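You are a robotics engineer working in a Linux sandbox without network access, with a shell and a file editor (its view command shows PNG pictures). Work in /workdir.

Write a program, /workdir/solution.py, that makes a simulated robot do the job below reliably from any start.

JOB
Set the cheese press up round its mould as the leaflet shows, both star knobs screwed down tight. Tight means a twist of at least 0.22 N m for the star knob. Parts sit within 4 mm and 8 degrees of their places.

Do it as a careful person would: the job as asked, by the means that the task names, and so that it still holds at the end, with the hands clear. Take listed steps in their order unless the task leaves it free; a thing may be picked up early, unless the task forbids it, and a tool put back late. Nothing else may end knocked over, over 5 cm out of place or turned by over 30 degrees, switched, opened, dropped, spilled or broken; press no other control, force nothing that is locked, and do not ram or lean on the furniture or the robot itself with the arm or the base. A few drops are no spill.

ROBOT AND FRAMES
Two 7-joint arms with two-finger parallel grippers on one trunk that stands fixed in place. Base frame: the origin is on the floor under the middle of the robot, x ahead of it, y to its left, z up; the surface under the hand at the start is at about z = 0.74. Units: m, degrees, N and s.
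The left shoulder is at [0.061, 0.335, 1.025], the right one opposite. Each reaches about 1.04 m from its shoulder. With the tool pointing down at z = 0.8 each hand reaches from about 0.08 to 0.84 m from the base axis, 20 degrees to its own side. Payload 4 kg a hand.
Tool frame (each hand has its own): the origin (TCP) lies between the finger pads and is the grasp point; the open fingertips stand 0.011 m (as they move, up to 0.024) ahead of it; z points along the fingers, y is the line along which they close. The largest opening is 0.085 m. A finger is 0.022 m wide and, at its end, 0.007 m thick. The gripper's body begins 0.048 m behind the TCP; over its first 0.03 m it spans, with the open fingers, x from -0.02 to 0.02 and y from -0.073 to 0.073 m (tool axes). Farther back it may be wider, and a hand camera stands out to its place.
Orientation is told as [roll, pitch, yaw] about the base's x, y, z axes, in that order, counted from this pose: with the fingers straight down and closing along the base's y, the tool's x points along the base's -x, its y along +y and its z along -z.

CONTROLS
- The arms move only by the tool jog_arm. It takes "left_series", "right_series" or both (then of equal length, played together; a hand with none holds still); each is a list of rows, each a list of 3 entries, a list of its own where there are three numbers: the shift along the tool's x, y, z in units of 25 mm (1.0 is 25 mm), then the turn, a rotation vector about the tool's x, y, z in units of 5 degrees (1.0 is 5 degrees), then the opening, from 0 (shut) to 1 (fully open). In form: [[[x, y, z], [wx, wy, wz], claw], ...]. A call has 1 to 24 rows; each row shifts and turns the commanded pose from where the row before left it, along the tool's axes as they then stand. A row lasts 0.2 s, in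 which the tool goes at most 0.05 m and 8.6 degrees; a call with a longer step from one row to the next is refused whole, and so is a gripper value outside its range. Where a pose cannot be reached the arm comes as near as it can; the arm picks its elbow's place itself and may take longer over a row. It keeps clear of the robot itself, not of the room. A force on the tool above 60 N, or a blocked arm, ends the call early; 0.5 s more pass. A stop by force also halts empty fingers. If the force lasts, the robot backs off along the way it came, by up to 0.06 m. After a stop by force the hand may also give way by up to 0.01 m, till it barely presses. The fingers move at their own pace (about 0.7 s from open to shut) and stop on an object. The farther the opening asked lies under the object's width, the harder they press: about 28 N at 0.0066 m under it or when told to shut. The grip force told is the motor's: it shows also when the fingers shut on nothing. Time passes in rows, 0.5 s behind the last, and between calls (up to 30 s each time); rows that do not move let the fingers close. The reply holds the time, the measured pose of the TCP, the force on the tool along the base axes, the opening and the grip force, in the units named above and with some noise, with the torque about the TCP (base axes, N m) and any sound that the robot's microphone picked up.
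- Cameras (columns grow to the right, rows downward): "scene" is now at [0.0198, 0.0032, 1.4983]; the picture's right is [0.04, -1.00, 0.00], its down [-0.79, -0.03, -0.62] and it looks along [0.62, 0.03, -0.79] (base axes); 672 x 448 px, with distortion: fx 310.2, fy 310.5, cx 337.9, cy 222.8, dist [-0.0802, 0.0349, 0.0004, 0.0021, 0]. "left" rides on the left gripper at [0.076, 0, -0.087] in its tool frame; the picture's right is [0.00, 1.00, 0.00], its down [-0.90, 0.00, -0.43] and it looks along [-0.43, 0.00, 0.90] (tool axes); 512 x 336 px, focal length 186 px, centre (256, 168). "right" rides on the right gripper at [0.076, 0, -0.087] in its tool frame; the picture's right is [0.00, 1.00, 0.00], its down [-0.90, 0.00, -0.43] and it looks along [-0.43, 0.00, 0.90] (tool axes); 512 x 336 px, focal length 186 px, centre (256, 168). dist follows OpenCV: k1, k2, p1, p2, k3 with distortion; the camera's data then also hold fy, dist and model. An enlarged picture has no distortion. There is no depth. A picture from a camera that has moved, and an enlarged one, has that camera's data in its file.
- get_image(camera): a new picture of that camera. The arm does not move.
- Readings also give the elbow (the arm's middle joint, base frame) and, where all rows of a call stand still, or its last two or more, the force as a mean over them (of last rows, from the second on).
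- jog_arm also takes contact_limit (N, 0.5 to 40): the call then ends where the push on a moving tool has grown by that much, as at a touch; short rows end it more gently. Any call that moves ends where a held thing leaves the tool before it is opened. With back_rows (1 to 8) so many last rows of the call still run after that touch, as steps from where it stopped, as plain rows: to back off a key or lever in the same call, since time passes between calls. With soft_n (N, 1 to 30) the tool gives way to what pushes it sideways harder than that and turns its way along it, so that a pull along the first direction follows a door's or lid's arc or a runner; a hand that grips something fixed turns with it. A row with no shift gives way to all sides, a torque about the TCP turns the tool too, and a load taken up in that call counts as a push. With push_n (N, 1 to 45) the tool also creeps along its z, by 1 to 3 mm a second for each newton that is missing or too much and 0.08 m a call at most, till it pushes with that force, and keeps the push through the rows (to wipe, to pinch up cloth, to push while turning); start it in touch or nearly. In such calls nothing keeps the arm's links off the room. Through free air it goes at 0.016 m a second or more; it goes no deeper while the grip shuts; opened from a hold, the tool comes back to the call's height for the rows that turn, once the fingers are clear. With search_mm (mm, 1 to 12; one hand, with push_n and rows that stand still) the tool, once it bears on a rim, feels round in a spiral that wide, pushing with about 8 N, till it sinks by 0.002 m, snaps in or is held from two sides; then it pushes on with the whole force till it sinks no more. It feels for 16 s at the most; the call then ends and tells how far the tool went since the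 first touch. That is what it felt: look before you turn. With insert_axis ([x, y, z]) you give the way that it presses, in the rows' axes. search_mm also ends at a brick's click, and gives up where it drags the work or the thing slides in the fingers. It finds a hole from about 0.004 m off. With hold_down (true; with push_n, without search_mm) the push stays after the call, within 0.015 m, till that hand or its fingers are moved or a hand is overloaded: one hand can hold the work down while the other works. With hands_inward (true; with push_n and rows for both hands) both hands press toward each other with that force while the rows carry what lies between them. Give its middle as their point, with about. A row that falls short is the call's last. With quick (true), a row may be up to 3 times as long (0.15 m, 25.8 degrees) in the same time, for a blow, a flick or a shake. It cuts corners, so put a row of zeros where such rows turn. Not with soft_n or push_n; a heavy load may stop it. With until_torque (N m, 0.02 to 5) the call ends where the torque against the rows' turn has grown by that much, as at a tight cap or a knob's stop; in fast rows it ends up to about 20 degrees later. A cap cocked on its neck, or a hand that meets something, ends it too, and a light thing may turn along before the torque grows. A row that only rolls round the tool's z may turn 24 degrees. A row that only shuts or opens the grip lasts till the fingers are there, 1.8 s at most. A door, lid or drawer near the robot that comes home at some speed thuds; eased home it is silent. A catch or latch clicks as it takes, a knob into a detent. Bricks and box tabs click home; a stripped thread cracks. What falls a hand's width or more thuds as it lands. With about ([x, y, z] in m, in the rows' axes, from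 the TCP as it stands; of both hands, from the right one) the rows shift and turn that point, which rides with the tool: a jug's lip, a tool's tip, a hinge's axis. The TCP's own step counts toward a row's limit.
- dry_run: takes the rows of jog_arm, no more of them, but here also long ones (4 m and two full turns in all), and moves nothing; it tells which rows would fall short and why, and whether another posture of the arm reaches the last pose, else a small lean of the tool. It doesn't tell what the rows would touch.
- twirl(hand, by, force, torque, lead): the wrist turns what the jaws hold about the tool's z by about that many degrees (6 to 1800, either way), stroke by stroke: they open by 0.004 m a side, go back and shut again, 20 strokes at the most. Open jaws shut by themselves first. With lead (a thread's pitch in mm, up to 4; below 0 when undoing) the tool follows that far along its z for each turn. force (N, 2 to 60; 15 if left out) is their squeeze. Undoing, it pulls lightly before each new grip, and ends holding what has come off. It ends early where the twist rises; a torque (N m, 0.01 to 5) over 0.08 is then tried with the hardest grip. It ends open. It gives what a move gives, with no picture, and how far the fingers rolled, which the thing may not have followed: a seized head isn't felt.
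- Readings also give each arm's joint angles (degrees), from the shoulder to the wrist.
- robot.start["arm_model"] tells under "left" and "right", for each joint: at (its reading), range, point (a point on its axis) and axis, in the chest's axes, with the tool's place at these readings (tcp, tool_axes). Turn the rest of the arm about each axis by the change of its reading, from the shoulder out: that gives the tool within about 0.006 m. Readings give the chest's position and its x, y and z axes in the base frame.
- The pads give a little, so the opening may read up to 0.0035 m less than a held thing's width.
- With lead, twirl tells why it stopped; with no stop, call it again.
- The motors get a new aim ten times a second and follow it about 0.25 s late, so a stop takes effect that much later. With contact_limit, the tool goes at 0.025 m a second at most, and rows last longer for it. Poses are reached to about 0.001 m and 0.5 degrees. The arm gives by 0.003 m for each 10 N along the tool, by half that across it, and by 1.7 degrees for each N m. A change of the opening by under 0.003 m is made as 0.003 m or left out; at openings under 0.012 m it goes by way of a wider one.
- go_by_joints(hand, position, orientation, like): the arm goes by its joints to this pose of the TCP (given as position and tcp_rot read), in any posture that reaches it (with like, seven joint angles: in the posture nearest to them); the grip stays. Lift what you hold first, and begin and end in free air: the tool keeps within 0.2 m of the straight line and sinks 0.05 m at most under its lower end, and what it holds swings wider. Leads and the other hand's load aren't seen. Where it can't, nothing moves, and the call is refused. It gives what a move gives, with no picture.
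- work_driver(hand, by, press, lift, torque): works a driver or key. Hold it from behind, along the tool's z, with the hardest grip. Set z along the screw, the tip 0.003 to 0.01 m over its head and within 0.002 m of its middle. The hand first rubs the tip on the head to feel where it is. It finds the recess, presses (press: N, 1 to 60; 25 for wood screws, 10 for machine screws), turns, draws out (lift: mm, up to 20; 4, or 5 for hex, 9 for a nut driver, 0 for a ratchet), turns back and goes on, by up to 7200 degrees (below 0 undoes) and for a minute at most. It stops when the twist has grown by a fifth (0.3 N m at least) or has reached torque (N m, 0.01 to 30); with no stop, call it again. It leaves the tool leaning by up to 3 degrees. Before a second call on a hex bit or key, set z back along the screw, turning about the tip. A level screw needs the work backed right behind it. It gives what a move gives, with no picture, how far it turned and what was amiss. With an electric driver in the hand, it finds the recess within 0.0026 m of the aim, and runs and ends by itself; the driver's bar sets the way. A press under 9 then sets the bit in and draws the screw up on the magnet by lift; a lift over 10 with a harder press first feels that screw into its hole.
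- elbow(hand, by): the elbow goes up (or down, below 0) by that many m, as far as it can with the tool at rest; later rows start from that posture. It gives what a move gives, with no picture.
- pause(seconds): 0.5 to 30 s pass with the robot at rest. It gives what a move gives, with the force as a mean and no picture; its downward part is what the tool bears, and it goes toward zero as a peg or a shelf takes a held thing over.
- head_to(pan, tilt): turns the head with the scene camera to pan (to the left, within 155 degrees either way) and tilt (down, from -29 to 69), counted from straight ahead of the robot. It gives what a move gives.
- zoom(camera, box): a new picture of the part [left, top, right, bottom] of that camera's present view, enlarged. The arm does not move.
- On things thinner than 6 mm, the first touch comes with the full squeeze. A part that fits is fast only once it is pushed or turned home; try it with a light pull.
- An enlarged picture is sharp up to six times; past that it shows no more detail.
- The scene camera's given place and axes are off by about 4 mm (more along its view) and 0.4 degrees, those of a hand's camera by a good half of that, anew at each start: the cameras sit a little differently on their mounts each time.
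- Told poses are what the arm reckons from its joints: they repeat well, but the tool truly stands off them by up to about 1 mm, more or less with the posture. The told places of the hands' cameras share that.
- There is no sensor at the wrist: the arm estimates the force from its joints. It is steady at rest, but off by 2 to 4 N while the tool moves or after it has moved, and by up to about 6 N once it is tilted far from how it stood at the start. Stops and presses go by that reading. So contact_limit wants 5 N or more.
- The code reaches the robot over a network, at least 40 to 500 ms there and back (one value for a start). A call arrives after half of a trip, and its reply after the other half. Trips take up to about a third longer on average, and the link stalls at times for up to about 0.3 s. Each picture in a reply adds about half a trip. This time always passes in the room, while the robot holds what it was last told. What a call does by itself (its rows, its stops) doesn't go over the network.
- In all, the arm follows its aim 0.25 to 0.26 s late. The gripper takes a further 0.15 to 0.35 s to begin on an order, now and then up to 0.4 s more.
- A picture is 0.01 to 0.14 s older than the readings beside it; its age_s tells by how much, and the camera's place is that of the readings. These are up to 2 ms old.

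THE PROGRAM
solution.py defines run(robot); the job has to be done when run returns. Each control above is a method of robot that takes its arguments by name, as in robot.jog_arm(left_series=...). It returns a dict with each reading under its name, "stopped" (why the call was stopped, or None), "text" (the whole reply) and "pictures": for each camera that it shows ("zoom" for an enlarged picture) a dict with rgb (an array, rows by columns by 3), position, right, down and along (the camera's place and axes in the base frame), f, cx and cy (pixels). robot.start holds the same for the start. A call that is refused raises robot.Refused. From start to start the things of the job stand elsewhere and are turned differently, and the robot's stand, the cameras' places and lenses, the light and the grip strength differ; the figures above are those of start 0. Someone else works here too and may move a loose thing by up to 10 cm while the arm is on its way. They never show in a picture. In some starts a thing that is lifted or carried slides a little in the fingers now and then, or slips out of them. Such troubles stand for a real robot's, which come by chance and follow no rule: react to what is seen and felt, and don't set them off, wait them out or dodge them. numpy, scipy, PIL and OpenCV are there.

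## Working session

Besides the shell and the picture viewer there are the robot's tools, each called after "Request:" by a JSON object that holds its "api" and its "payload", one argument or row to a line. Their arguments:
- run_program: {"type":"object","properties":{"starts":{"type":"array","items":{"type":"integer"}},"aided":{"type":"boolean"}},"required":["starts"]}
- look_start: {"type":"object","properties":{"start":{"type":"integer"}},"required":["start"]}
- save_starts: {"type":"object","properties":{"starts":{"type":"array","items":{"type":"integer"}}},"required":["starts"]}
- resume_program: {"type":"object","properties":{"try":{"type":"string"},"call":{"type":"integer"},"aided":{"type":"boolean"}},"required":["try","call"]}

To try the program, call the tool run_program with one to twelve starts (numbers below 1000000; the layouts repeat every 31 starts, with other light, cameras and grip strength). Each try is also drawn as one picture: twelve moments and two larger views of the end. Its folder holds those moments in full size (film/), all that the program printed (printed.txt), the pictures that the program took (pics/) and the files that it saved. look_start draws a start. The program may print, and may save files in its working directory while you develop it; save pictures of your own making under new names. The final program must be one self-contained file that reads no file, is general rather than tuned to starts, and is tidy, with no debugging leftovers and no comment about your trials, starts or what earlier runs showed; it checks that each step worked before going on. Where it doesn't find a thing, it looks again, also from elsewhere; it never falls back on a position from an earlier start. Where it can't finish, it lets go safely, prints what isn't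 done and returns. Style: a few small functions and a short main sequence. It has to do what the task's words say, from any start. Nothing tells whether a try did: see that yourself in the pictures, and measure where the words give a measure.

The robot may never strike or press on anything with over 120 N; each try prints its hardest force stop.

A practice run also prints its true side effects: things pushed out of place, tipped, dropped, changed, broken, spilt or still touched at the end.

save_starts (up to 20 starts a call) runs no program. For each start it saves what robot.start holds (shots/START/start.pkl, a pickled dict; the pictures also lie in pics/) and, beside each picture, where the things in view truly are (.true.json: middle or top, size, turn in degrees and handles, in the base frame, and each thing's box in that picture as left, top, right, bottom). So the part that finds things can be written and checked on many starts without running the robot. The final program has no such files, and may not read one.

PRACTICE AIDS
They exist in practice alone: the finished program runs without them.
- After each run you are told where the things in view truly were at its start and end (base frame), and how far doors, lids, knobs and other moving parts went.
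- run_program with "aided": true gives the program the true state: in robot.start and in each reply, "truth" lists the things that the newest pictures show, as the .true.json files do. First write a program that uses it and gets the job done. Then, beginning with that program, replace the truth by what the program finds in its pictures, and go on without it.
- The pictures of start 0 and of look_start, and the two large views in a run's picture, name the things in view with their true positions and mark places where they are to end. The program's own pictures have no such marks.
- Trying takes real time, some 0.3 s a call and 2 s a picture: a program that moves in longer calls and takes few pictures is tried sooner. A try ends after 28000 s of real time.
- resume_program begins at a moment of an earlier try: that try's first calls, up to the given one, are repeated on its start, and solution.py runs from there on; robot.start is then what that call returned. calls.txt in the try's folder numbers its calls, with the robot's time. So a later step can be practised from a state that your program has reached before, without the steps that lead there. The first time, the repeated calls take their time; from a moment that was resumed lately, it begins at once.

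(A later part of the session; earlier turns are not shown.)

View /tmp/m.png

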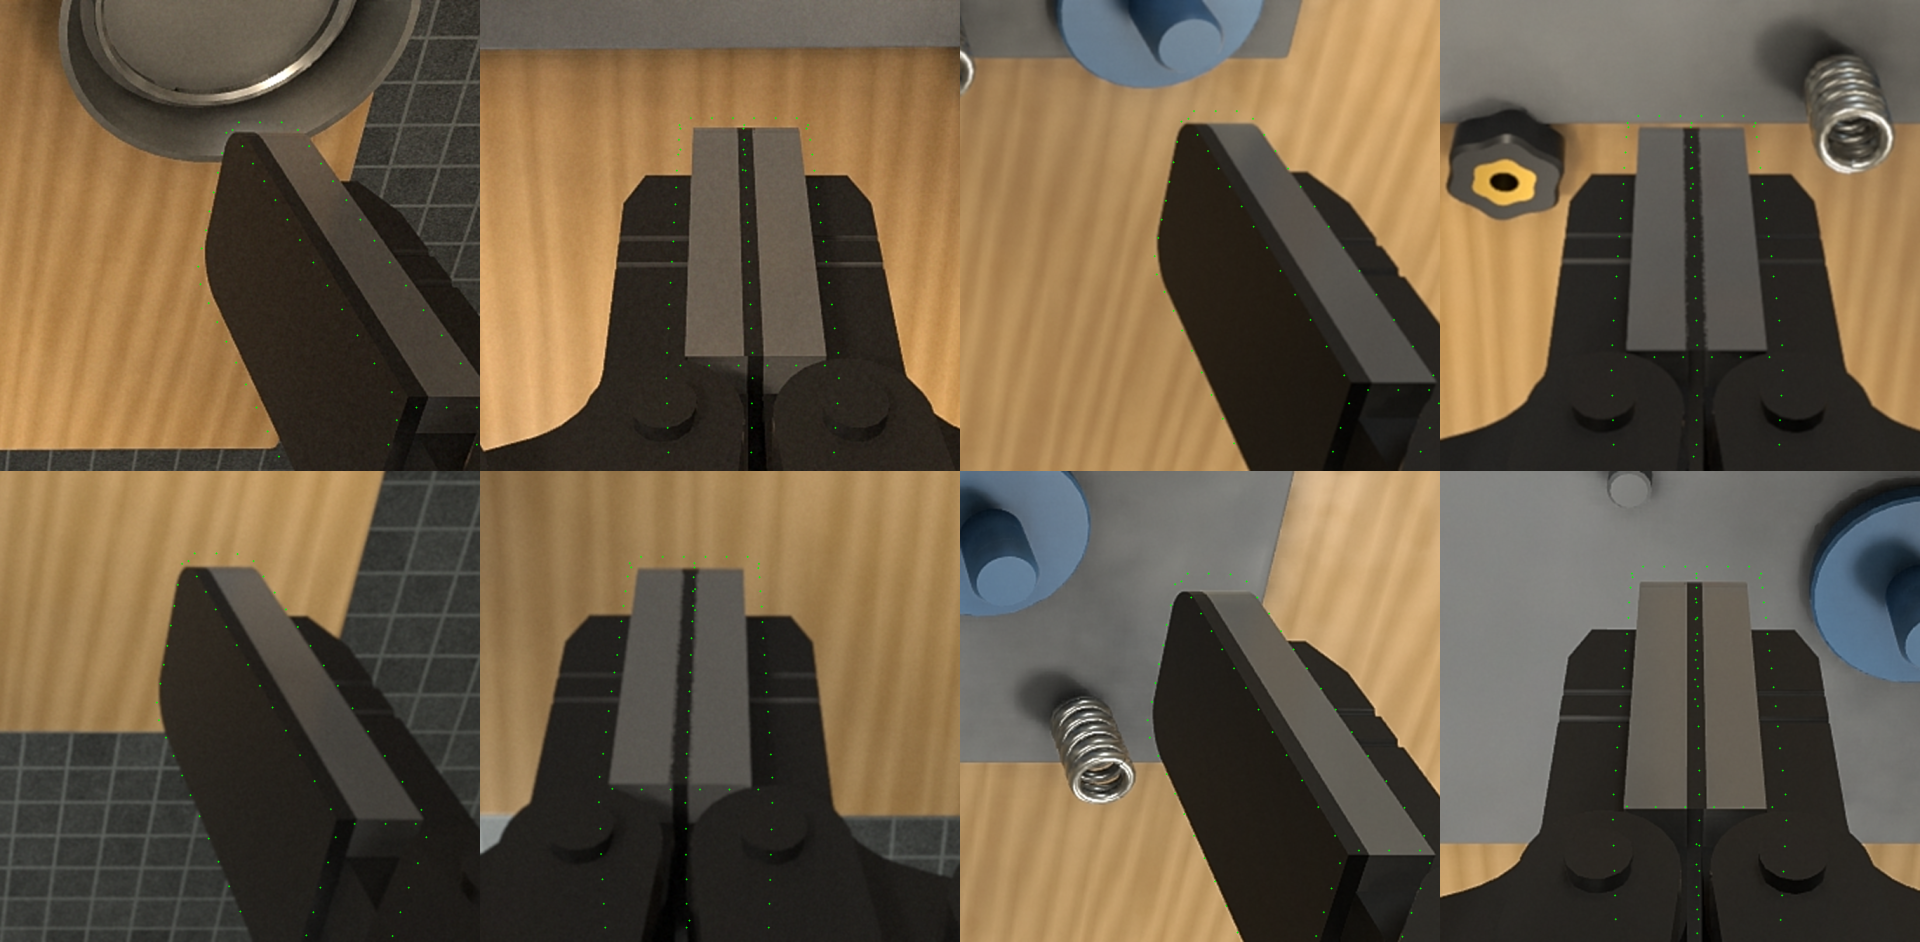

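```bash
cd /workdir && ls . dev runs && cat dev/a_geom.py dev/b_view.py dev/c_fit.py
```

```text
.:
dev
pics
runs
shots
solution.py
start0

dev:
a_geom.py
b_view.py
c_fit.py
cal006.pkl
e1.py
e2.py
e3.py
fitdims.py
lib0.py
meas.py
mont.py
t.py

runs:
001_start0
003_start0
004_start0
005_start0
006_start0
006_start10
"""Assembles the cheese press. Lengths are in mm, angles in degrees, poses are 4x4 matrices."""
from dataclasses import dataclass, field
from itertools import product

import cv2
import numpy as np
from scipy.spatial.transform import Rotation

X, Y, Z = np.eye(3)


# ---------------------------------------------------------------- poses

def unit(v):
    return v / np.maximum(np.linalg.norm(v, axis=-1, keepdims=True), 1e-9)


def frame(at=(0, 0, 0), axes=np.eye(3)):
    pose = np.eye(4)
    pose[:3, :3], pose[:3, 3] = axes, at
    return pose


def turn(vector):
    return frame(axes=Rotation.from_rotvec(vector, degrees=True).as_matrix())


def turn_of(pose):
    return Rotation.from_matrix(pose[:3, :3]).as_rotvec(degrees=True)


def inv(pose):
    return frame(-pose[:3, 3] @ pose[:3, :3], pose[:3, :3].T)


def apply(pose, points):
    return np.asarray(points, float) @ pose[:3, :3].T + pose[:3, 3]


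def nudged(pose, shift=(0, 0, 0), vector=(0, 0, 0)):
    """The pose shifted, and turned about its own origin, along the outer axes."""
    return frame(pose[:3, 3] + shift, turn(vector)[:3, :3] @ pose[:3, :3])


def angle(a, b):
    return np.degrees(np.arccos(np.clip(unit(a) @ unit(b), -1, 1)))


def heading(v):
    return np.degrees(np.arctan2(v[1], v[0]))


# ---------------------------------------------------------------- shapes

@dataclass
class Shape:
    """Edges are rows of (point, tangent, radius): with a radius, the outline of a round bar."""
    edges: np.ndarray
    distance: callable

    def __add__(self, other):
        return Shape(np.vstack([self.edges, other.edges]),
                     lambda p: np.minimum(self.distance(p), other.distance(p)))

    def placed(self, pose):
        edges = np.c_[apply(pose, self.edges[:, :3]), self.edges[:, 3:6] @ pose[:3, :3].T, self.edges[:, 6]]
        back = inv(pose)
        return Shape(edges, lambda p: self.distance(apply(back, p)))


def path(points, radius=0):
    middles, tangents = (points[1:] + points[:-1]) / 2, unit(np.diff(points, axis=0))
    return np.vstack([np.c_[middles, tangents, np.full(len(middles), r)] for r in {radius, -radius}])


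def line(a, b, radius=0, step=3):
    return path(np.linspace(a, b, 2 + int(np.linalg.norm(np.subtract(a, b)) / step)), radius)


def circle(radius, z, x=0, wave=lambda a: 1):
    a = np.radians(np.arange(-.5, 360))
    rows = path(np.c_[x + radius * wave(a) * np.cos(a), radius * wave(a) * np.sin(a), np.full(len(a), z)])
    return rows[::12 if radius < 7 else 6 if radius < 25 else 4]


def revolved(profile, wave=lambda a: 1):
    """A solid turned from a closed (radius, height) profile that runs outward along its underside first."""
    corners = np.array(profile, float)
    low = np.array([-4, corners[:, 1].min() - 4])
    high = corners.max(0) + 4
    mask = np.zeros(((high - low) * 8).astype(int)[::-1] + 1, np.uint8)
    drawn = np.where([True, False] & (corners == 0), low, corners)
    cv2.fillPoly(mask, [np.round((drawn - low) * 8).astype(np.int32)], 1)
    table = (cv2.distanceTransform(1 - mask, cv2.DIST_L2, 5) - cv2.distanceTransform(mask, cv2.DIST_L2, 5)) / 8

    def distance(p):
        r, z = np.hypot(p[..., 0], p[..., 1]) / wave(np.arctan2(p[..., 1], p[..., 0])), p[..., 2]
        near_r, near_z = np.minimum(r, high[0] - .2), np.clip(z, low[1], high[1] - .2)
        inner = table[((near_z - low[1]) * 8 + .5).astype(int), ((near_r - low[0]) * 8 + .5).astype(int)]
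        return inner + np.hypot(r - near_r, z - near_z)

    edges = [circle(r, z, wave=wave) for r, z in corners if r > 0]
    edges += [line((0, 0, z0), (0, 0, z1), r0, 1.5) for (r0, z0), (r1, z1) in zip(corners, corners[1:])
              if r0 == r1 and z1 > z0 + 4 and wave(0) == 1]
    return Shape(np.vstack(edges), distance)


def box(size, rounding=0):
    half = np.array(size) / 2
    corners = np.array(list(product((-1, 1), repeat=3))) * (half - rounding)
    edges = [line(a, b, rounding, 3 if np.abs(a - b).sum() < 40 else 6) for a, b in product(corners, corners)
             if (a != b).sum() == 1 and a.sum() < b.sum()]

    def distance(p):
        out = np.abs(p) - half + rounding
        return np.linalg.norm(np.maximum(out, 0), axis=-1) + np.minimum(out.max(-1), 0) - rounding

    return Shape(np.vstack(edges), distance)


def with_edges(shape, *edges):
    return Shape(np.vstack([shape.edges, *edges]), shape.distance)


def coil(radius, wire, turns, heights):
    """A spring whose wire is at the given heights after the given numbers of turns."""
    t = np.linspace(0, turns[-1], int(24 * turns[-1]) + 1)
    points = np.c_[radius * np.cos(2 * np.pi * t), radius * np.sin(2 * np.pi * t), np.interp(t, turns, heights)]

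    def distance(p):
        laps = np.arctan2(p[..., 1], p[..., 0])[..., None] / (2 * np.pi) % 1 + np.arange(np.ceil(turns[-1]))
        gap = np.abs(np.interp(laps, turns, heights) - p[..., 2:]).min(-1)
        return np.hypot(np.hypot(p[..., 0], p[..., 1]) - radius, gap) - wire

    return Shape(path(points, wire), distance)


# ---------------------------------------------------------------- pictures

class View:
    """A picture with the pose of its camera, and whatever may stand in front of the things sought."""

    def __init__(self, picture, pose, screen=None):
        self.rgb, self.pose, self.screen = picture["rgb"], pose, screen
        self.f, self.centre = picture["f"], np.array([picture["cx"], picture["cy"]]) - .5
        tone = cv2.GaussianBlur(np.sqrt(self.rgb.astype(np.float32) + 8), (0, 0), 1)
        self.slope = [cv2.Sobel(tone, -1, 1, 0) / 8, cv2.Sobel(tone, -1, 0, 1) / 8]
        self.lines = self.thin_lines()

    def thin_lines(self):
        """For each pixel on an edge, the cosine and sine of twice its direction, times its clearness."""
        gx, gy = self.slope
        both = np.dstack([(gx * gx - gy * gy).sum(2), 2 * (gx * gy).sum(2)])
        power = np.linalg.norm(both, axis=2)
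        way = np.arctan2(both[..., 1], both[..., 0]) / 2
        step = np.dstack([np.cos(way), np.sin(way)])
        grid = np.dstack(np.meshgrid(np.arange(power.shape[1]), np.arange(power.shape[0])))
        ridge = (power >= sample(power, grid + step)) & (power > sample(power, grid - step))
        floor = .02 + 6 * np.percentile(power, 35)
        return (both * (ridge / (power + floor))[..., None]).astype(np.float32)

    def project(self, points):
        q = apply(inv(self.pose), points)
        return q[..., :2] / np.maximum(q[..., 2:], 1) * self.f + self.centre

    def scale(self, point):
        """Pixels for each mm at that point."""
        return self.f / apply(inv(self.pose), point)[2]

    def on_level(self, pixels, z):
        rays = np.insert((np.asarray(pixels) - self.centre) / self.f, 2, 1, axis=-1) @ self.pose[:3, :3].T
        return self.pose[:3, 3] + rays * (z - self.pose[2, 3]) / rays[..., 2:]

    def outline(self, shape, pose):
        """The shape's edge points that show in this picture, with their pixels and their normals there."""
        eye = apply(inv(pose), self.pose[:3, 3])
        points, tangents, radii = shape.edges[:, :3], shape.edges[:, 3:6], shape.edges[:, 6:]
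        sight = eye - points
        side = unit(np.cross(tangents, sight))
        toward = np.cross(side, tangents)
        share = radii / np.maximum((toward * sight).sum(1, keepdims=True), 1.01 * np.abs(radii) + 1e-9)
        points = points + radii * (side * np.sqrt(1 - share ** 2) + toward * share)
        pixels = self.project(apply(pose, points))
        keep = ((pixels > 3) & (pixels < np.array(self.rgb.shape[1::-1]) - 4)).all(1)
        points, tangents, pixels = points[keep], tangents[keep], pixels[keep]
        rays = points[:, None] + unit(eye - points)[:, None] * np.geomspace(1, 110, 34)[:, None]
        keep = shape.distance(rays).min(1, initial=9) > -.25
        if self.screen:
            keep[keep] = self.screen(apply(pose, rays[keep])).min(1, initial=9) > .3
        points, pixels = points[keep], pixels[keep]
        along = unit(self.project(apply(pose, points + .1 * tangents[keep])) - pixels)
        return apply(pose, points), pixels, along[:, ::-1] * (1, -1)

    def nearest_edges(self, pixels, normals, reach):
        """How far along each normal the best edge lies, and how clear it is."""
        steps = np.arange(-np.ceil(reach) - 1, np.ceil(reach) + 2)
        spots = pixels[:, None] + normals[:, None] * steps[:, None]
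        along = normals[:, None, ::-1] * (1, -1)
        gx, gy = (sum(sample(g, spots + k * along) for k in (-2, 0, 2)) / 3 for g in self.slope)
        nx, ny = normals[:, None, :1], normals[:, None, 1:]
        across = np.linalg.norm(gx * nx + gy * ny, axis=2)
        slanted = np.linalg.norm(gx * ny - gy * nx, axis=2)[:, 1:-1]
        before, here, after = across[:, :-2], across[:, 1:-1], across[:, 2:]
        peak = (here >= before) & (here > after) & (here > 2 * slanted)
        offset = steps[1:-1] + np.where(peak, (before - after) / np.minimum(before - 2 * here + after, -1e-9) / 2, 0)
        clear = peak * here ** 2 / (here ** 2 + .15 ** 2)
        best = np.arange(len(pixels)), (clear * np.exp(-(offset / reach) ** 2)).argmax(1)
        return offset[best], clear[best]


def sample(image, spots):
    spots = spots.astype(np.float32)
    return cv2.remap(image, spots[..., 0], spots[..., 1], cv2.INTER_LINEAR)


# ---------------------------------------------------------------- fitting shapes to pictures

def edge_equations(shape, pose, view, reach):
    """Weighted rows that tie a shift and a turn of the pose to the edges seen within reach mm."""
    points, pixels, normals = view.outline(shape, pose)
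    if len(points) == 0:
        return np.zeros((0, 6)), np.zeros(0)
    reach = max(reach * view.scale(points.mean(0)), 1.5)
    offset, clear = view.nearest_edges(pixels, normals, reach)
    depth = apply(inv(view.pose), points)[:, 2:]
    pull = np.c_[normals * view.f, -(normals * (pixels - view.centre)).sum(1)] / depth @ view.pose[:3, :3].T
    rows = np.c_[pull, np.radians(np.cross(points - pose[:3, 3], pull))]
    weight = np.sqrt(clear) / (1 + (2.5 * offset / reach) ** 2) / (reach / 1.5)
    return rows * weight[:, None], offset * weight


def refine(shape, pose, views, stiffness, reaches=(2.5, 1.5, 1, .7, .5, .4, .3)):
    """Pull the pose onto the edges; the 6x6 stiffness holds it back toward where it began."""
    first = pose
    for reach in reaches:
        moved = np.r_[pose[:3, 3] - first[:3, 3], turn_of(pose @ inv(first))]
        rows, offsets = zip(*(edge_equations(shape, pose, view, reach) for view in views))
        step = np.linalg.lstsq(np.vstack([*rows, stiffness]), np.concatenate([*offsets, -stiffness @ moved]))[0]
        pose = nudged(pose, step[:3], step[3:])
    return pose


def stiff(shifts, turns, axes=np.eye(3)):
    """Stiffness for the given spreads of shift and turn along the given axes."""
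    spreads = np.r_[np.ones(3) * shifts, np.ones(3) * turns]
    return np.kron(np.eye(2), axes.T) / spreads[:, None]


def agreement(shape, pose, views):
    """The share of the shape's visible edges that the pictures show."""
    hits = [np.zeros(8)]
    for view in views:
        points, pixels, normals = view.outline(shape, pose)
        if len(points):
            slack = max(.3 * view.scale(points.mean(0)), 1)
            offset, clear = view.nearest_edges(pixels, normals, slack)
            hits.append(clear * np.exp(-(offset / slack) ** 2))
    return np.concatenate(hits).mean()


def search(shape, guesses, views, shifts, blur):
    """For each guessed pose, its best shift out of those given; the best matches come first."""
    fields, found = [], []
    for view in views:
        shrink = min(1, 1.2 / (blur * view.scale(guesses[0][:3, 3])))
        small = cv2.resize(view.lines, None, fx=shrink, fy=shrink, interpolation=cv2.INTER_AREA)
        fields.append((cv2.GaussianBlur(small, (0, 0), 1.2) / shrink, shrink))
    for pose in guesses:
        total, count = np.zeros(len(shifts)), 8
        for view, (lines, shrink) in zip(views, fields):
            points, pixels, normals = view.outline(shape, pose)
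            if len(points) == 0:
                continue
            keep = slice(None, None, 1 + len(points) // 160)
            spots = (view.project(points[keep] + shifts[:, None]) + .5) * shrink - .5
            nx, ny = normals[keep].T
            match = (sample(lines, spots) * np.c_[nx * nx - ny * ny, 2 * nx * ny].astype(np.float32)).sum(2)
            total += np.clip(match, -.1, .3).mean(1) * len(points)
            count += len(points)
        found.append((total.max() / count, nudged(pose, shifts[total.argmax()])))
    return [pose for _, pose in sorted(found, key=lambda f: -f[0])]


def grid(reach, step, axes=np.eye(3)):
    steps = [np.arange(-(r // step), r // step + 1) * step for r in reach]
    return np.array(list(product(*steps))) @ axes.T


def locate(shape, guesses, views, shifts, stiffness, blur=1.2, tries=5):
    """The pose near one of the guesses that suits the pictures best, and its agreement."""
    poses = [refine(shape, pose, views, stiffness) for pose in search(shape, guesses, views, shifts, blur)[:tries]]
    scores = [agreement(shape, pose, views) for pose in poses]
    return poses[np.argmax(scores)], max(scores)
```

```bash
cd /workdir && cat dev/t.py dev/lib0.py dev/e3.py dev/mont.py; ls shots/0 shots/0/pics; cat shots/0/pics/*scene*.true.json | head -80
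```

```text
import pickle,sys,time
sys.path.insert(0,'/workdir/dev')
exec(open('/workdir/dev/fitdims.py').read()); exec(open('/workdir/dev/c_fit.py').read())
from mont import mont
np.set_printoptions(precision=2,suppress=True,linewidth=170)
MOUNT=frame((76,0,-87))@turn(-25.4*Y)@turn(90*Z)
import numpy as np, pickle, cv2
from scipy.spatial.transform import Rotation as Rot
DOWN = np.diag([-1., 1, -1])
def rot(v): return Rot.from_rotvec(v).as_matrix()
def rz(d): return rot([0, 0, np.radians(d)])
def ry(d): return rot([0, np.radians(d), 0])
def rx(d): return rot([np.radians(d), 0, 0])
def tip(w): return 0.011 + np.sqrt(0.0575**2 - (0.037 - (0.0854 - w) / 2)**2) - 0.044
class Bot:
    def __init__(s, robot):
        s.r = robot; s.last = robot.start; s.claw = {'left': 1., 'right': 1.}; s.shots = []
    def call(s, name, **k):
        s.last = {**s.last, **getattr(s.r, name)(**k)}; return s.last
    def pose(s, h):
        return np.array(s.last[h + '_position']), Rot.from_euler('xyz', s.last[h + '_tcp_rot'], degrees=True).as_matrix() @ DOWN
    def rows(s, h, p, R, step=0.04, turn=8.0):
        p0, R0 = s.pose(h)
        rv = Rot.from_matrix(R0.T @ R).as_rotvec()
        n = int(max(1, np.ceil(np.linalg.norm(p - p0) / step), np.ceil(np.degrees(np.linalg.norm(rv)) / turn)))
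        return [[((R0 @ rot(rv * i / n)).T @ (p - p0) / n / 0.025).tolist(), (np.degrees(rv) / n / 5).tolist(), s.claw[h]] for i in range(n)]
    def move(s, h, p=None, R=None, w=None, step=0.04, fix=0, **k):
        p0, R0 = s.pose(h)
        p = p0 if p is None else np.array(p, float); R = R0 if R is None else R
        if w is not None: s.claw[h] = float(np.clip(w / 0.085, 0, 1))
        rows = s.rows(h, p, R, step)
        for i in range(0, len(rows), 24):
            r = s.call('jog_arm', **{h + '_series': rows[i:i + 24]}, **k)
            if r['stopped']: print('  stopped:', r['stopped']); return r
        for _ in range(fix):
            r = s.call('jog_arm', **{h + '_series': s.rows(h, p, R)})
        return r
    def err(s, h, p, R):
        p0, R0 = s.pose(h)
        return np.round((p0 - p) * 1e3, 1), np.round(np.degrees(Rot.from_matrix(R0 @ R.T).as_rotvec()), 2)
    def zoom(s, h, P, rad, tag=''):
        if h == 'scene':
            c = s.scene; W, H = 672, 448
            A = np.array([c['right'], c['down'], c['along']]); q = A @ (np.array(P) - c['position'])
        else:
            c = s.r.start['pictures'][h]; W, H = 512, 336
            p, R = s.pose(h)
            A = np.array([[0, 1, 0], [-.903, 0, -.43], [-.43, 0, .903]]); q = A @ (R.T @ (np.array(P) - p) - [0.076, 0, -0.087])
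        u, v = c['cx'] + c['f'] * q[0] / q[2], c['cy'] + c['f'] * q[1] / q[2]
        hh = min(max(c['f'] * rad / q[2], H / 12), H / 2); hw = hh * W / H
        u = np.clip(u, hw, W - hw); v = np.clip(v, hh, H - hh)
        r = s.call('zoom', camera=h, box=[float(x) for x in (u - hw, v - hh, u + hw, v + hh)])
        d = dict(r['pictures']['zoom']); d.update(tag=tag, cam=h, truth=r.get('truth'), poses={k: s.pose(k) for k in ('left', 'right')}, opening={k: r[k + '_opening'] for k in ('left', 'right')})
        s.shots.append(d); return d
    def save(s, name='shots.pkl'):
        pickle.dump(s.shots, open(name, 'wb'))
def things(r, name):
    t = r['truth']; t = t['things'] if isinstance(t, dict) else t
    return [x for x in t if name in x['name']]
def run(robot):
    b = Bot(robot); b.scene = robot.start['pictures']['scene']
    base = things(robot.start, 'press base')[0]; B = np.array([*base['centre'][:2], .77])
    like = [-40, 35, -35, 95, 20, 60, 90]
    for h, s in (('left', 1), ('right', -1)):
        p = b.pose(h)[0]; b.move(h, [p[0], p[1], 1.08])
        for sg in (1,):
            try:
                r = b.call('go_by_joints', hand=h, position=[.3, s * .6, 1.05], orientation=[0, 0, s * 90], like=like)
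                print(h, r['stopped'], r[h + '_joint angles'], r[h + '_elbow'], r['time_s'])
            except robot.Refused as e: print('refused', e)
    r = b.call('get_image', camera='scene'); print(list(getattr(robot, 'get_image')(camera='left').keys()))
    for h, s in (('left', 1), ('right', -1)):
        for k, (yaw, lean, z) in enumerate([(90, 0, .97), (20, 0, .97), (20, 25, .96), (90, -20, .97), (160, 0, .97), (160, -20, .97), (55, 0, 1.02)]):
            R = rz(s * yaw) @ ry(-lean) @ DOWN
            p = np.array([B[0] - .03, B[1] + s * .02, z])
            r = b.move(h, p, R)
            e = [b.err(h, p, R)[0].tolist()]
            for i in range(4 if k < 2 else 1):
                b.call('pause', seconds=.5); e.append(b.err(h, p, R)[0].tolist())
            print(h, yaw, lean, e, r[h + '_joint angles'])
            b.zoom(h, B + [0, 0, .03], .13, f'{h}{k}')
            if k in (0, 3):
                b.zoom(h, B, .06, f'{h}{k}ring')
        b.move(h, [B[0] - .05, s * .3, .95], rz(s * 90) @ DOWN)
        p, R = b.pose(h)
        for sy in (-1, 1): b.zoom(h, p + R @ [0, sy * .045, 0], .025, f'{h}finger{sy}')
        b.move(h, w=0); b.call('pause', seconds=.5)
        b.zoom(h, p + R @ [0, 0, .012], .025, f'{h}shut')
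        b.move(h, [.3, s * .6, 1.05], rz(s * 90) @ DOWN, w=.085)
    b.save()
import sys,pickle,cv2,numpy as np
def mont(ims, out, cols=4, w=None, tags=None):
    w = w or ims[0].shape[1]; h = int(w*ims[0].shape[0]/ims[0].shape[1])
    M=np.zeros((h*((len(ims)+cols-1)//cols), w*cols,3),np.uint8)
    for i,im in enumerate(ims):
        t=cv2.resize(im,(w,h),interpolation=cv2.INTER_AREA if im.shape[1]>w else cv2.INTER_CUBIC)
        if tags: cv2.putText(t,str(tags[i]),(3,13),0,.45,(255,255,0),1)
        M[h*(i//cols):h*(i//cols+1),w*(i%cols):w*(i%cols+1)]=t
    cv2.imwrite(out,M[:,:,::-1])
if __name__=='__main__':
    S=pickle.load(open(sys.argv[1],'rb')); a,b=int(sys.argv[2]),int(sys.argv[3])
    mont([s['rgb'] for s in S[a:b]],'/tmp/m.png',int(sys.argv[4]),int(sys.argv[5]) if len(sys.argv)>5 else None,[s['tag'] for s in S[a:b]])
shots/0:
pics
start.pkl

shots/0/pics:
000_left.json
000_left.png
000_left.true.json
000_right.json
000_right.png
000_right.true.json
000_scene.json
000_scene.png
000_scene.true.json
{"time_s": 0.0, "things": [{"name": "cheese press base", "centre": [0.635, -0.01, 0.834], "size": [0.21, 0.124, 0.168], "yaw": -90.0, "tilt": 0, "foot_top_z": [0.75, 0.918], "box": [313, 174, 384, 231]}, {"name": "whey tray", "centre": [0.466, 0.377, 0.76], "size": [0.104, 0.104, 0.02], "yaw": -50.0, "tilt": 0, "foot_top_z": [0.75, 0.77], "box": [191, 238, 228, 271]}, {"name": "filled cheese mould", "centre": [0.68, -0.195, 0.775], "size": [0.07, 0.07, 0.05], "yaw": -90.0, "tilt": 0, "foot_top_z": [0.75, 0.8], "box": [396, 187, 421, 214]}, {"name": "blue follower disc", "centre": [0.698, -0.375, 0.766], "size": [0.062, 0.062, 0.032], "yaw": -165.0, "tilt": 0, "foot_top_z": [0.75, 0.782], "box": [452, 195, 472, 211]}, {"name": "pusher block", "centre": [0.777, 0.307,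 0.757], "size": [0.04, 0.04, 0.034], "yaw": -40.0, "tilt": 0, "foot_top_z": [0.74, 0.774], "box": [250, 171, 264, 187]}, {"name": "pale pressure bar", "centre": [0.533, -0.01, 0.765], "size": [0.204, 0.028, 0.014], "yaw": -90.0, "tilt": 0, "foot_top_z": [0.758, 0.772], "box": [312, 233, 384, 246]}, {"name": "red gauge pin", "centre": [0.59, -0.2, 0.782], "size": [0.008, 0.008, 0.064], "yaw": -90.0, "tilt": 0, "foot_top_z": [0.75, 0.814], "box": [411, 214, 417, 227]}, {"name": "spring cup", "centre": [0.481, 0.211, 0.755], "size": [0.028, 0.028, 0.01], "yaw": -147.0, "tilt": 0, "foot_top_z": [0.75, 0.76], "box": [264, 249, 274, 259]}, {"name": "steel spring", "centre": [0.598, 0.289, 0.765], "size": [0.022, 0.022, 0.03], "yaw": 6.0, "tilt": 0, "foot_top_z": [0.75, 0.78], "box": [246, 213, 255, 224]}, {"name": "spring cup", "centre": [0.471, -0.164, 0.755], "size": [0.028, 0.028, 0.01], "yaw": 101.0, "tilt": 0, "foot_top_z": [0.75, 0.76], "box": [398, 257, 408, 267]}, {"name": "steel spring", "centre": [0.629, -0.386, 0.765], "size": [0.022, 0.022, 0.03], "yaw": -93.0, "tilt": 0, "foot_top_z": [0.75, 0.78], "box": [466, 212, 476, 224]}, {"name": "dark top bar", "centre": [0.43, -0.087, 0.752], "size": [0.204, 0.028, 0.012], "yaw": -95.0, "tilt": 16, "foot_top_z": [0.74, 0.764], "box": [338, 264, 414, 285]}, {"name": "star knob", "centre": [0.575, 0.132, 0.759], "size": [0.034, 0.032, 0.019], "yaw": 117.0, "tilt": 0, "foot_top_z": [0.75, 0.769], "box": [295, 221, 307, 232]}, {"name": "star knob", "centre": [0.533, -0.411, 0.751], "size": [0.034, 0.032, 0.019], "yaw": 110.0, "tilt": 13, "foot_top_z": [0.737, 0.765], "box": [479, 240, 492, 252]}, {"name": "grey parts board", "centre": [0.595, -0.01, 0.752], "size": [0.78, 0.3, 0.024], "yaw": -90.0, "tilt": 0, "foot_top_z": [0.74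, 0.764], "box": [217, 188, 489, 275]}, {"name": "cheese press leaflet", "centre": [0.871, -0.014, 0.873], "size": [0.42, 0.193, 0.265], "yaw": -89.0, "tilt": 0, "foot_top_z": [0.74, 1.005], "box": [289, 90, 423, 186]}]}
```

View /workdir/start0/pics/000_scene.png

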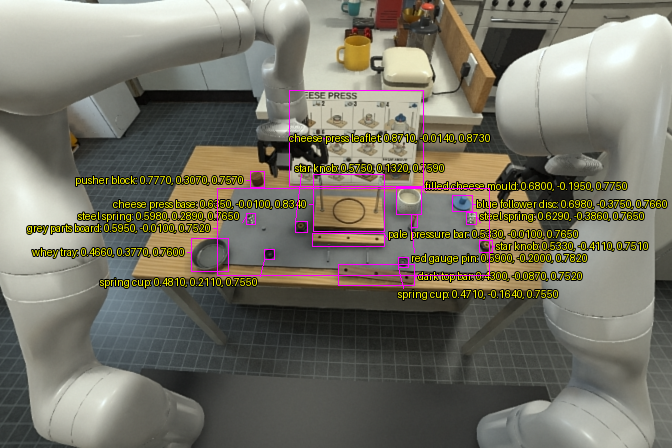

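```bash
cd /workdir && cat dev/fitdims.py; ls runs/006_start10 runs/006_start10/film runs/006_start10/pics | head -80; cat shots/0/pics/000_scene.json; python3 -c "
import pickle
s=pickle.load(open('shots/10/start.pkl','rb'))
print(s.keys()); print(s['arm_model']); print({k:v for k,v in s['pictures']['scene'].items() if k!='rgb'})"
```

```text
import pickle
from scipy.optimize import least_squares
exec(open('/workdir/dev/a_geom.py').read()); exec(open('/workdir/dev/b_view.py').read())
def campose(d):
    u,_,vt=np.linalg.svd(np.array([d['right'],d['down'],d['along']]).T); return frame(np.array(d['position'])*1e3,u@vt)
def draw(v,shape,pose,col=(0,255,0),k=2):
    im=cv2.resize(v.rgb,None,fx=k,fy=k,interpolation=cv2.INTER_CUBIC)
    for u in v.outline(shape,pose)[1]: cv2.circle(im,tuple(np.round((u+.5)*k-.5).astype(int).tolist()),1,col,-1)
    return im
def fit(build,x0,views,reaches,sig):
    """build(x) -> list of (shape,pose,campose) per view; point-to-tangent residuals through nearest outline samples"""
    x=np.array(x0,float)
    for reach in reaches:
        def outl(x):
            out=[]
            for v,(sh,po,cp) in zip(views,build(x)):
                v.pose=cp; out.append(v.outline(sh,po))
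            return out
        O=outl(x); res=[];W=[]
        for v,(P,uv,n) in zip(views,O):
            if not len(P): continue
            sc=v.scale(P.mean(0)); rc=max(reach*sc,1.5); o,c=v.nearest_edges(uv,n,rc); res.append(o); W.append(c/(1+(o/(.4*rc))**2)**2)
        res=np.concatenate(res);W=np.concatenate(W); J=[]
        for i in range(len(x)):
            e=np.zeros(len(x)); e[i]=.02; col=[]
            for (P,uv,n),(P2,uv2,n2) in zip(O,outl(x+e)):
                if not len(P): continue
                d=np.linalg.norm(uv[:,None]-uv2[None],axis=2); j=d.argmin(1); col.append(np.where(d.min(1)<.6,((uv2[j]-uv)*n).sum(1)/.02,0))
            J.append(np.concatenate(col))
        J=np.array(J).T; H=J.T@(J*W[:,None])+np.diag(1/np.array(sig,float)**2)
        x=x+np.linalg.solve(H,J.T@(W*res)-(x-x0)/np.array(sig,float)**2)
    build(x)
    return x,np.sqrt(np.diag(np.linalg.inv(H))),np.sqrt((W*res**2).sum()/W.sum()),W.mean()
def toolpose(d,h=None):
    p,R=d['poses'][h or d['cam']]; return frame(p*1e3,R)
runs/006_start10:
calls.txt
film
film.png
pics
printed.txt
shots.pkl
solution.py

runs/006_start10/film:
00_0s.png
01_17s.png
02_23s.png
03_34s.png
04_45s.png
05_56s.png
06_67s.png
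07_79s.png
08_91s.png
09_104s.png
10_117s.png
11_129s.png

runs/006_start10/pics:
000_left.json
000_left.png
000_right.json
000_right.png
000_scene.json
000_scene.png
007_scene.json
007_scene.png
008_left.json
008_left.png
016_zoom.json
016_zoom.png
017_zoom.json
017_zoom.png
024_zoom.json
024_zoom.png
028_zoom.json
028_zoom.png
032_zoom.json
032_zoom.png
033_zoom.json
033_zoom.png
037_zoom.json
037_zoom.png
040_zoom.json
040_zoom.png
045_zoom.json
045_zoom.png
047_zoom.json
047_zoom.png
048_zoom.json
048_zoom.png
052_zoom.json
052_zoom.png
062_zoom.json
062_zoom.png
063_zoom.json
063_zoom.png
070_zoom.json
070_zoom.png
074_zoom.json
074_zoom.png
078_zoom.json
078_zoom.png
079_zoom.json
079_zoom.png
082_zoom.json
082_zoom.png
086_zoom.json
086_zoom.png
090_zoom.json
090_zoom.png
092_zoom.json
092_zoom.png
093_zoom.json
093_zoom.png
{"position": [0.0198, 0.0032, 1.4983], "right": [0.0425, -0.9991, 0.0], "down": [-0.7873, -0.0335, -0.6156], "along": [0.6151, 0.0261, -0.788], "f": 310.2, "cx": 337.9, "cy": 222.8, "fy": 310.5, "dist": [-0.0802, 0.0349, 0.0004, 0.0021, 0], "model": "radial", "age_s": 0.016}dict_keys(['stopped', 'text', 'time_s', 'left_position', 'left_tcp_rot', 'left_contact_force', 'left_moment', 'left_opening', 'left_grasp_force', 'left_joint angles', 'left_elbow', 'right_position', 'right_tcp_rot', 'right_contact_force', 'right_moment', 'right_opening', 'right_grasp_force', 'right_joint angles', 'right_elbow', 'chest position', 'chest axes', 'head pan, tilt', 'pictures', 'arm_model'])
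{'left': {'at': [21.79, 36.99, -20.66, 45.32, 12.4, 99.28, 143.5], 'range': [[-175.0, 175.0], [-126.0, 126.0], [-175.0, 175.0], [2.0, 145.0], [-175.0, 175.0], [-117.0, 117.0], [-175.0, 175.0]], 'point': [[0.06, 0.33, -0.1284], [0.062, 0.335, 0.0], [0.1819, 0.2939, 0.168], [0.2956, 0.2421, 0.3374], [0.457, 0.1148, 0.3724], [0.5409, 0.0525, 0.3895], [0.5408, 0.0523, 0.222]], 'axis': [[0.0, 0.0, -1.0], [0.3711, 0.9286, 0.0], [0.5587, -0.2233, 0.7987], [0.609, 0.7643, -0.2123], [0.7932, -0.5872, 0.1612], [0.5951, 0.8037, -0.0003], [-0.0002, -0.0003, -1.0]], 'slides': [False, False, False, False, False, False, False], 'tcp': [0.5408, 0.0522, 0.08], 'tool_axes': [[-1.0, 0.0003, 0.0002], [0.0003, 1.0, -0.0003], [-0.0002, -0.0003, -1.0]]}, 'right': {'at': [119.49, -38.8, 76.19, 92.41, 37.9, 96.7, 138.24], 'range': [[-175.0, 175.0], [-126.0, 126.0], [-175.0, 175.0], [2.0, 145.0], [-175.0, 175.0], [-117.0, 117.0], [-175.0, 175.0]], 'point': [[0.06, -0.33, -0.1284], [0.0647, -0.3274, 0.0], [0.1351, -0.439, 0.1639], [0.1963, -0.5503, 0.3318], [0.3469, -0.4088, 0.36], [0.4252, -0.3385, 0.3723], [0.4253, -0.3386, 0.2049]], 'axis': [[0.0, 0.0, 1.0], [-0.8705, -0.4922, 0.0], [-0.3085, 0.5455, -0.7793], [-0.5803, 0.5413, 0.6086], [-0.7401, -0.6623, -0.1166], [-0.6667, 0.7453, -0.002], [-0.0013, 0.0015, 1.0]], 'slides': [False, False, False, False, False, False, False], 'tcp': [0.4255, -0.3388, 0.0628], 'tool_axes': [[-1.0, -0.0009, -0.0013], [-0.0009, 1.0, -0.0015], [0.0013, -0.0015, -1.0]]}}
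{'position': array([ 0.0183, -0.0116,  1.4974]), 'right': array([-0.1537, -0.9881,  0.    ]), 'down': array([-0.7854,  0.1221, -0.6068]), 'along': array([ 0.5996, -0.0933, -0.7948]), 'f': 367.0, 'cx': 337.9, 'cy': 222.8, 'fy': 367.4, 'dist': array([-0.0802,  0.0349,  0.0004,  0.0021,  0.    ]), 'model': 'radial', 'age_s': 0.042}
```

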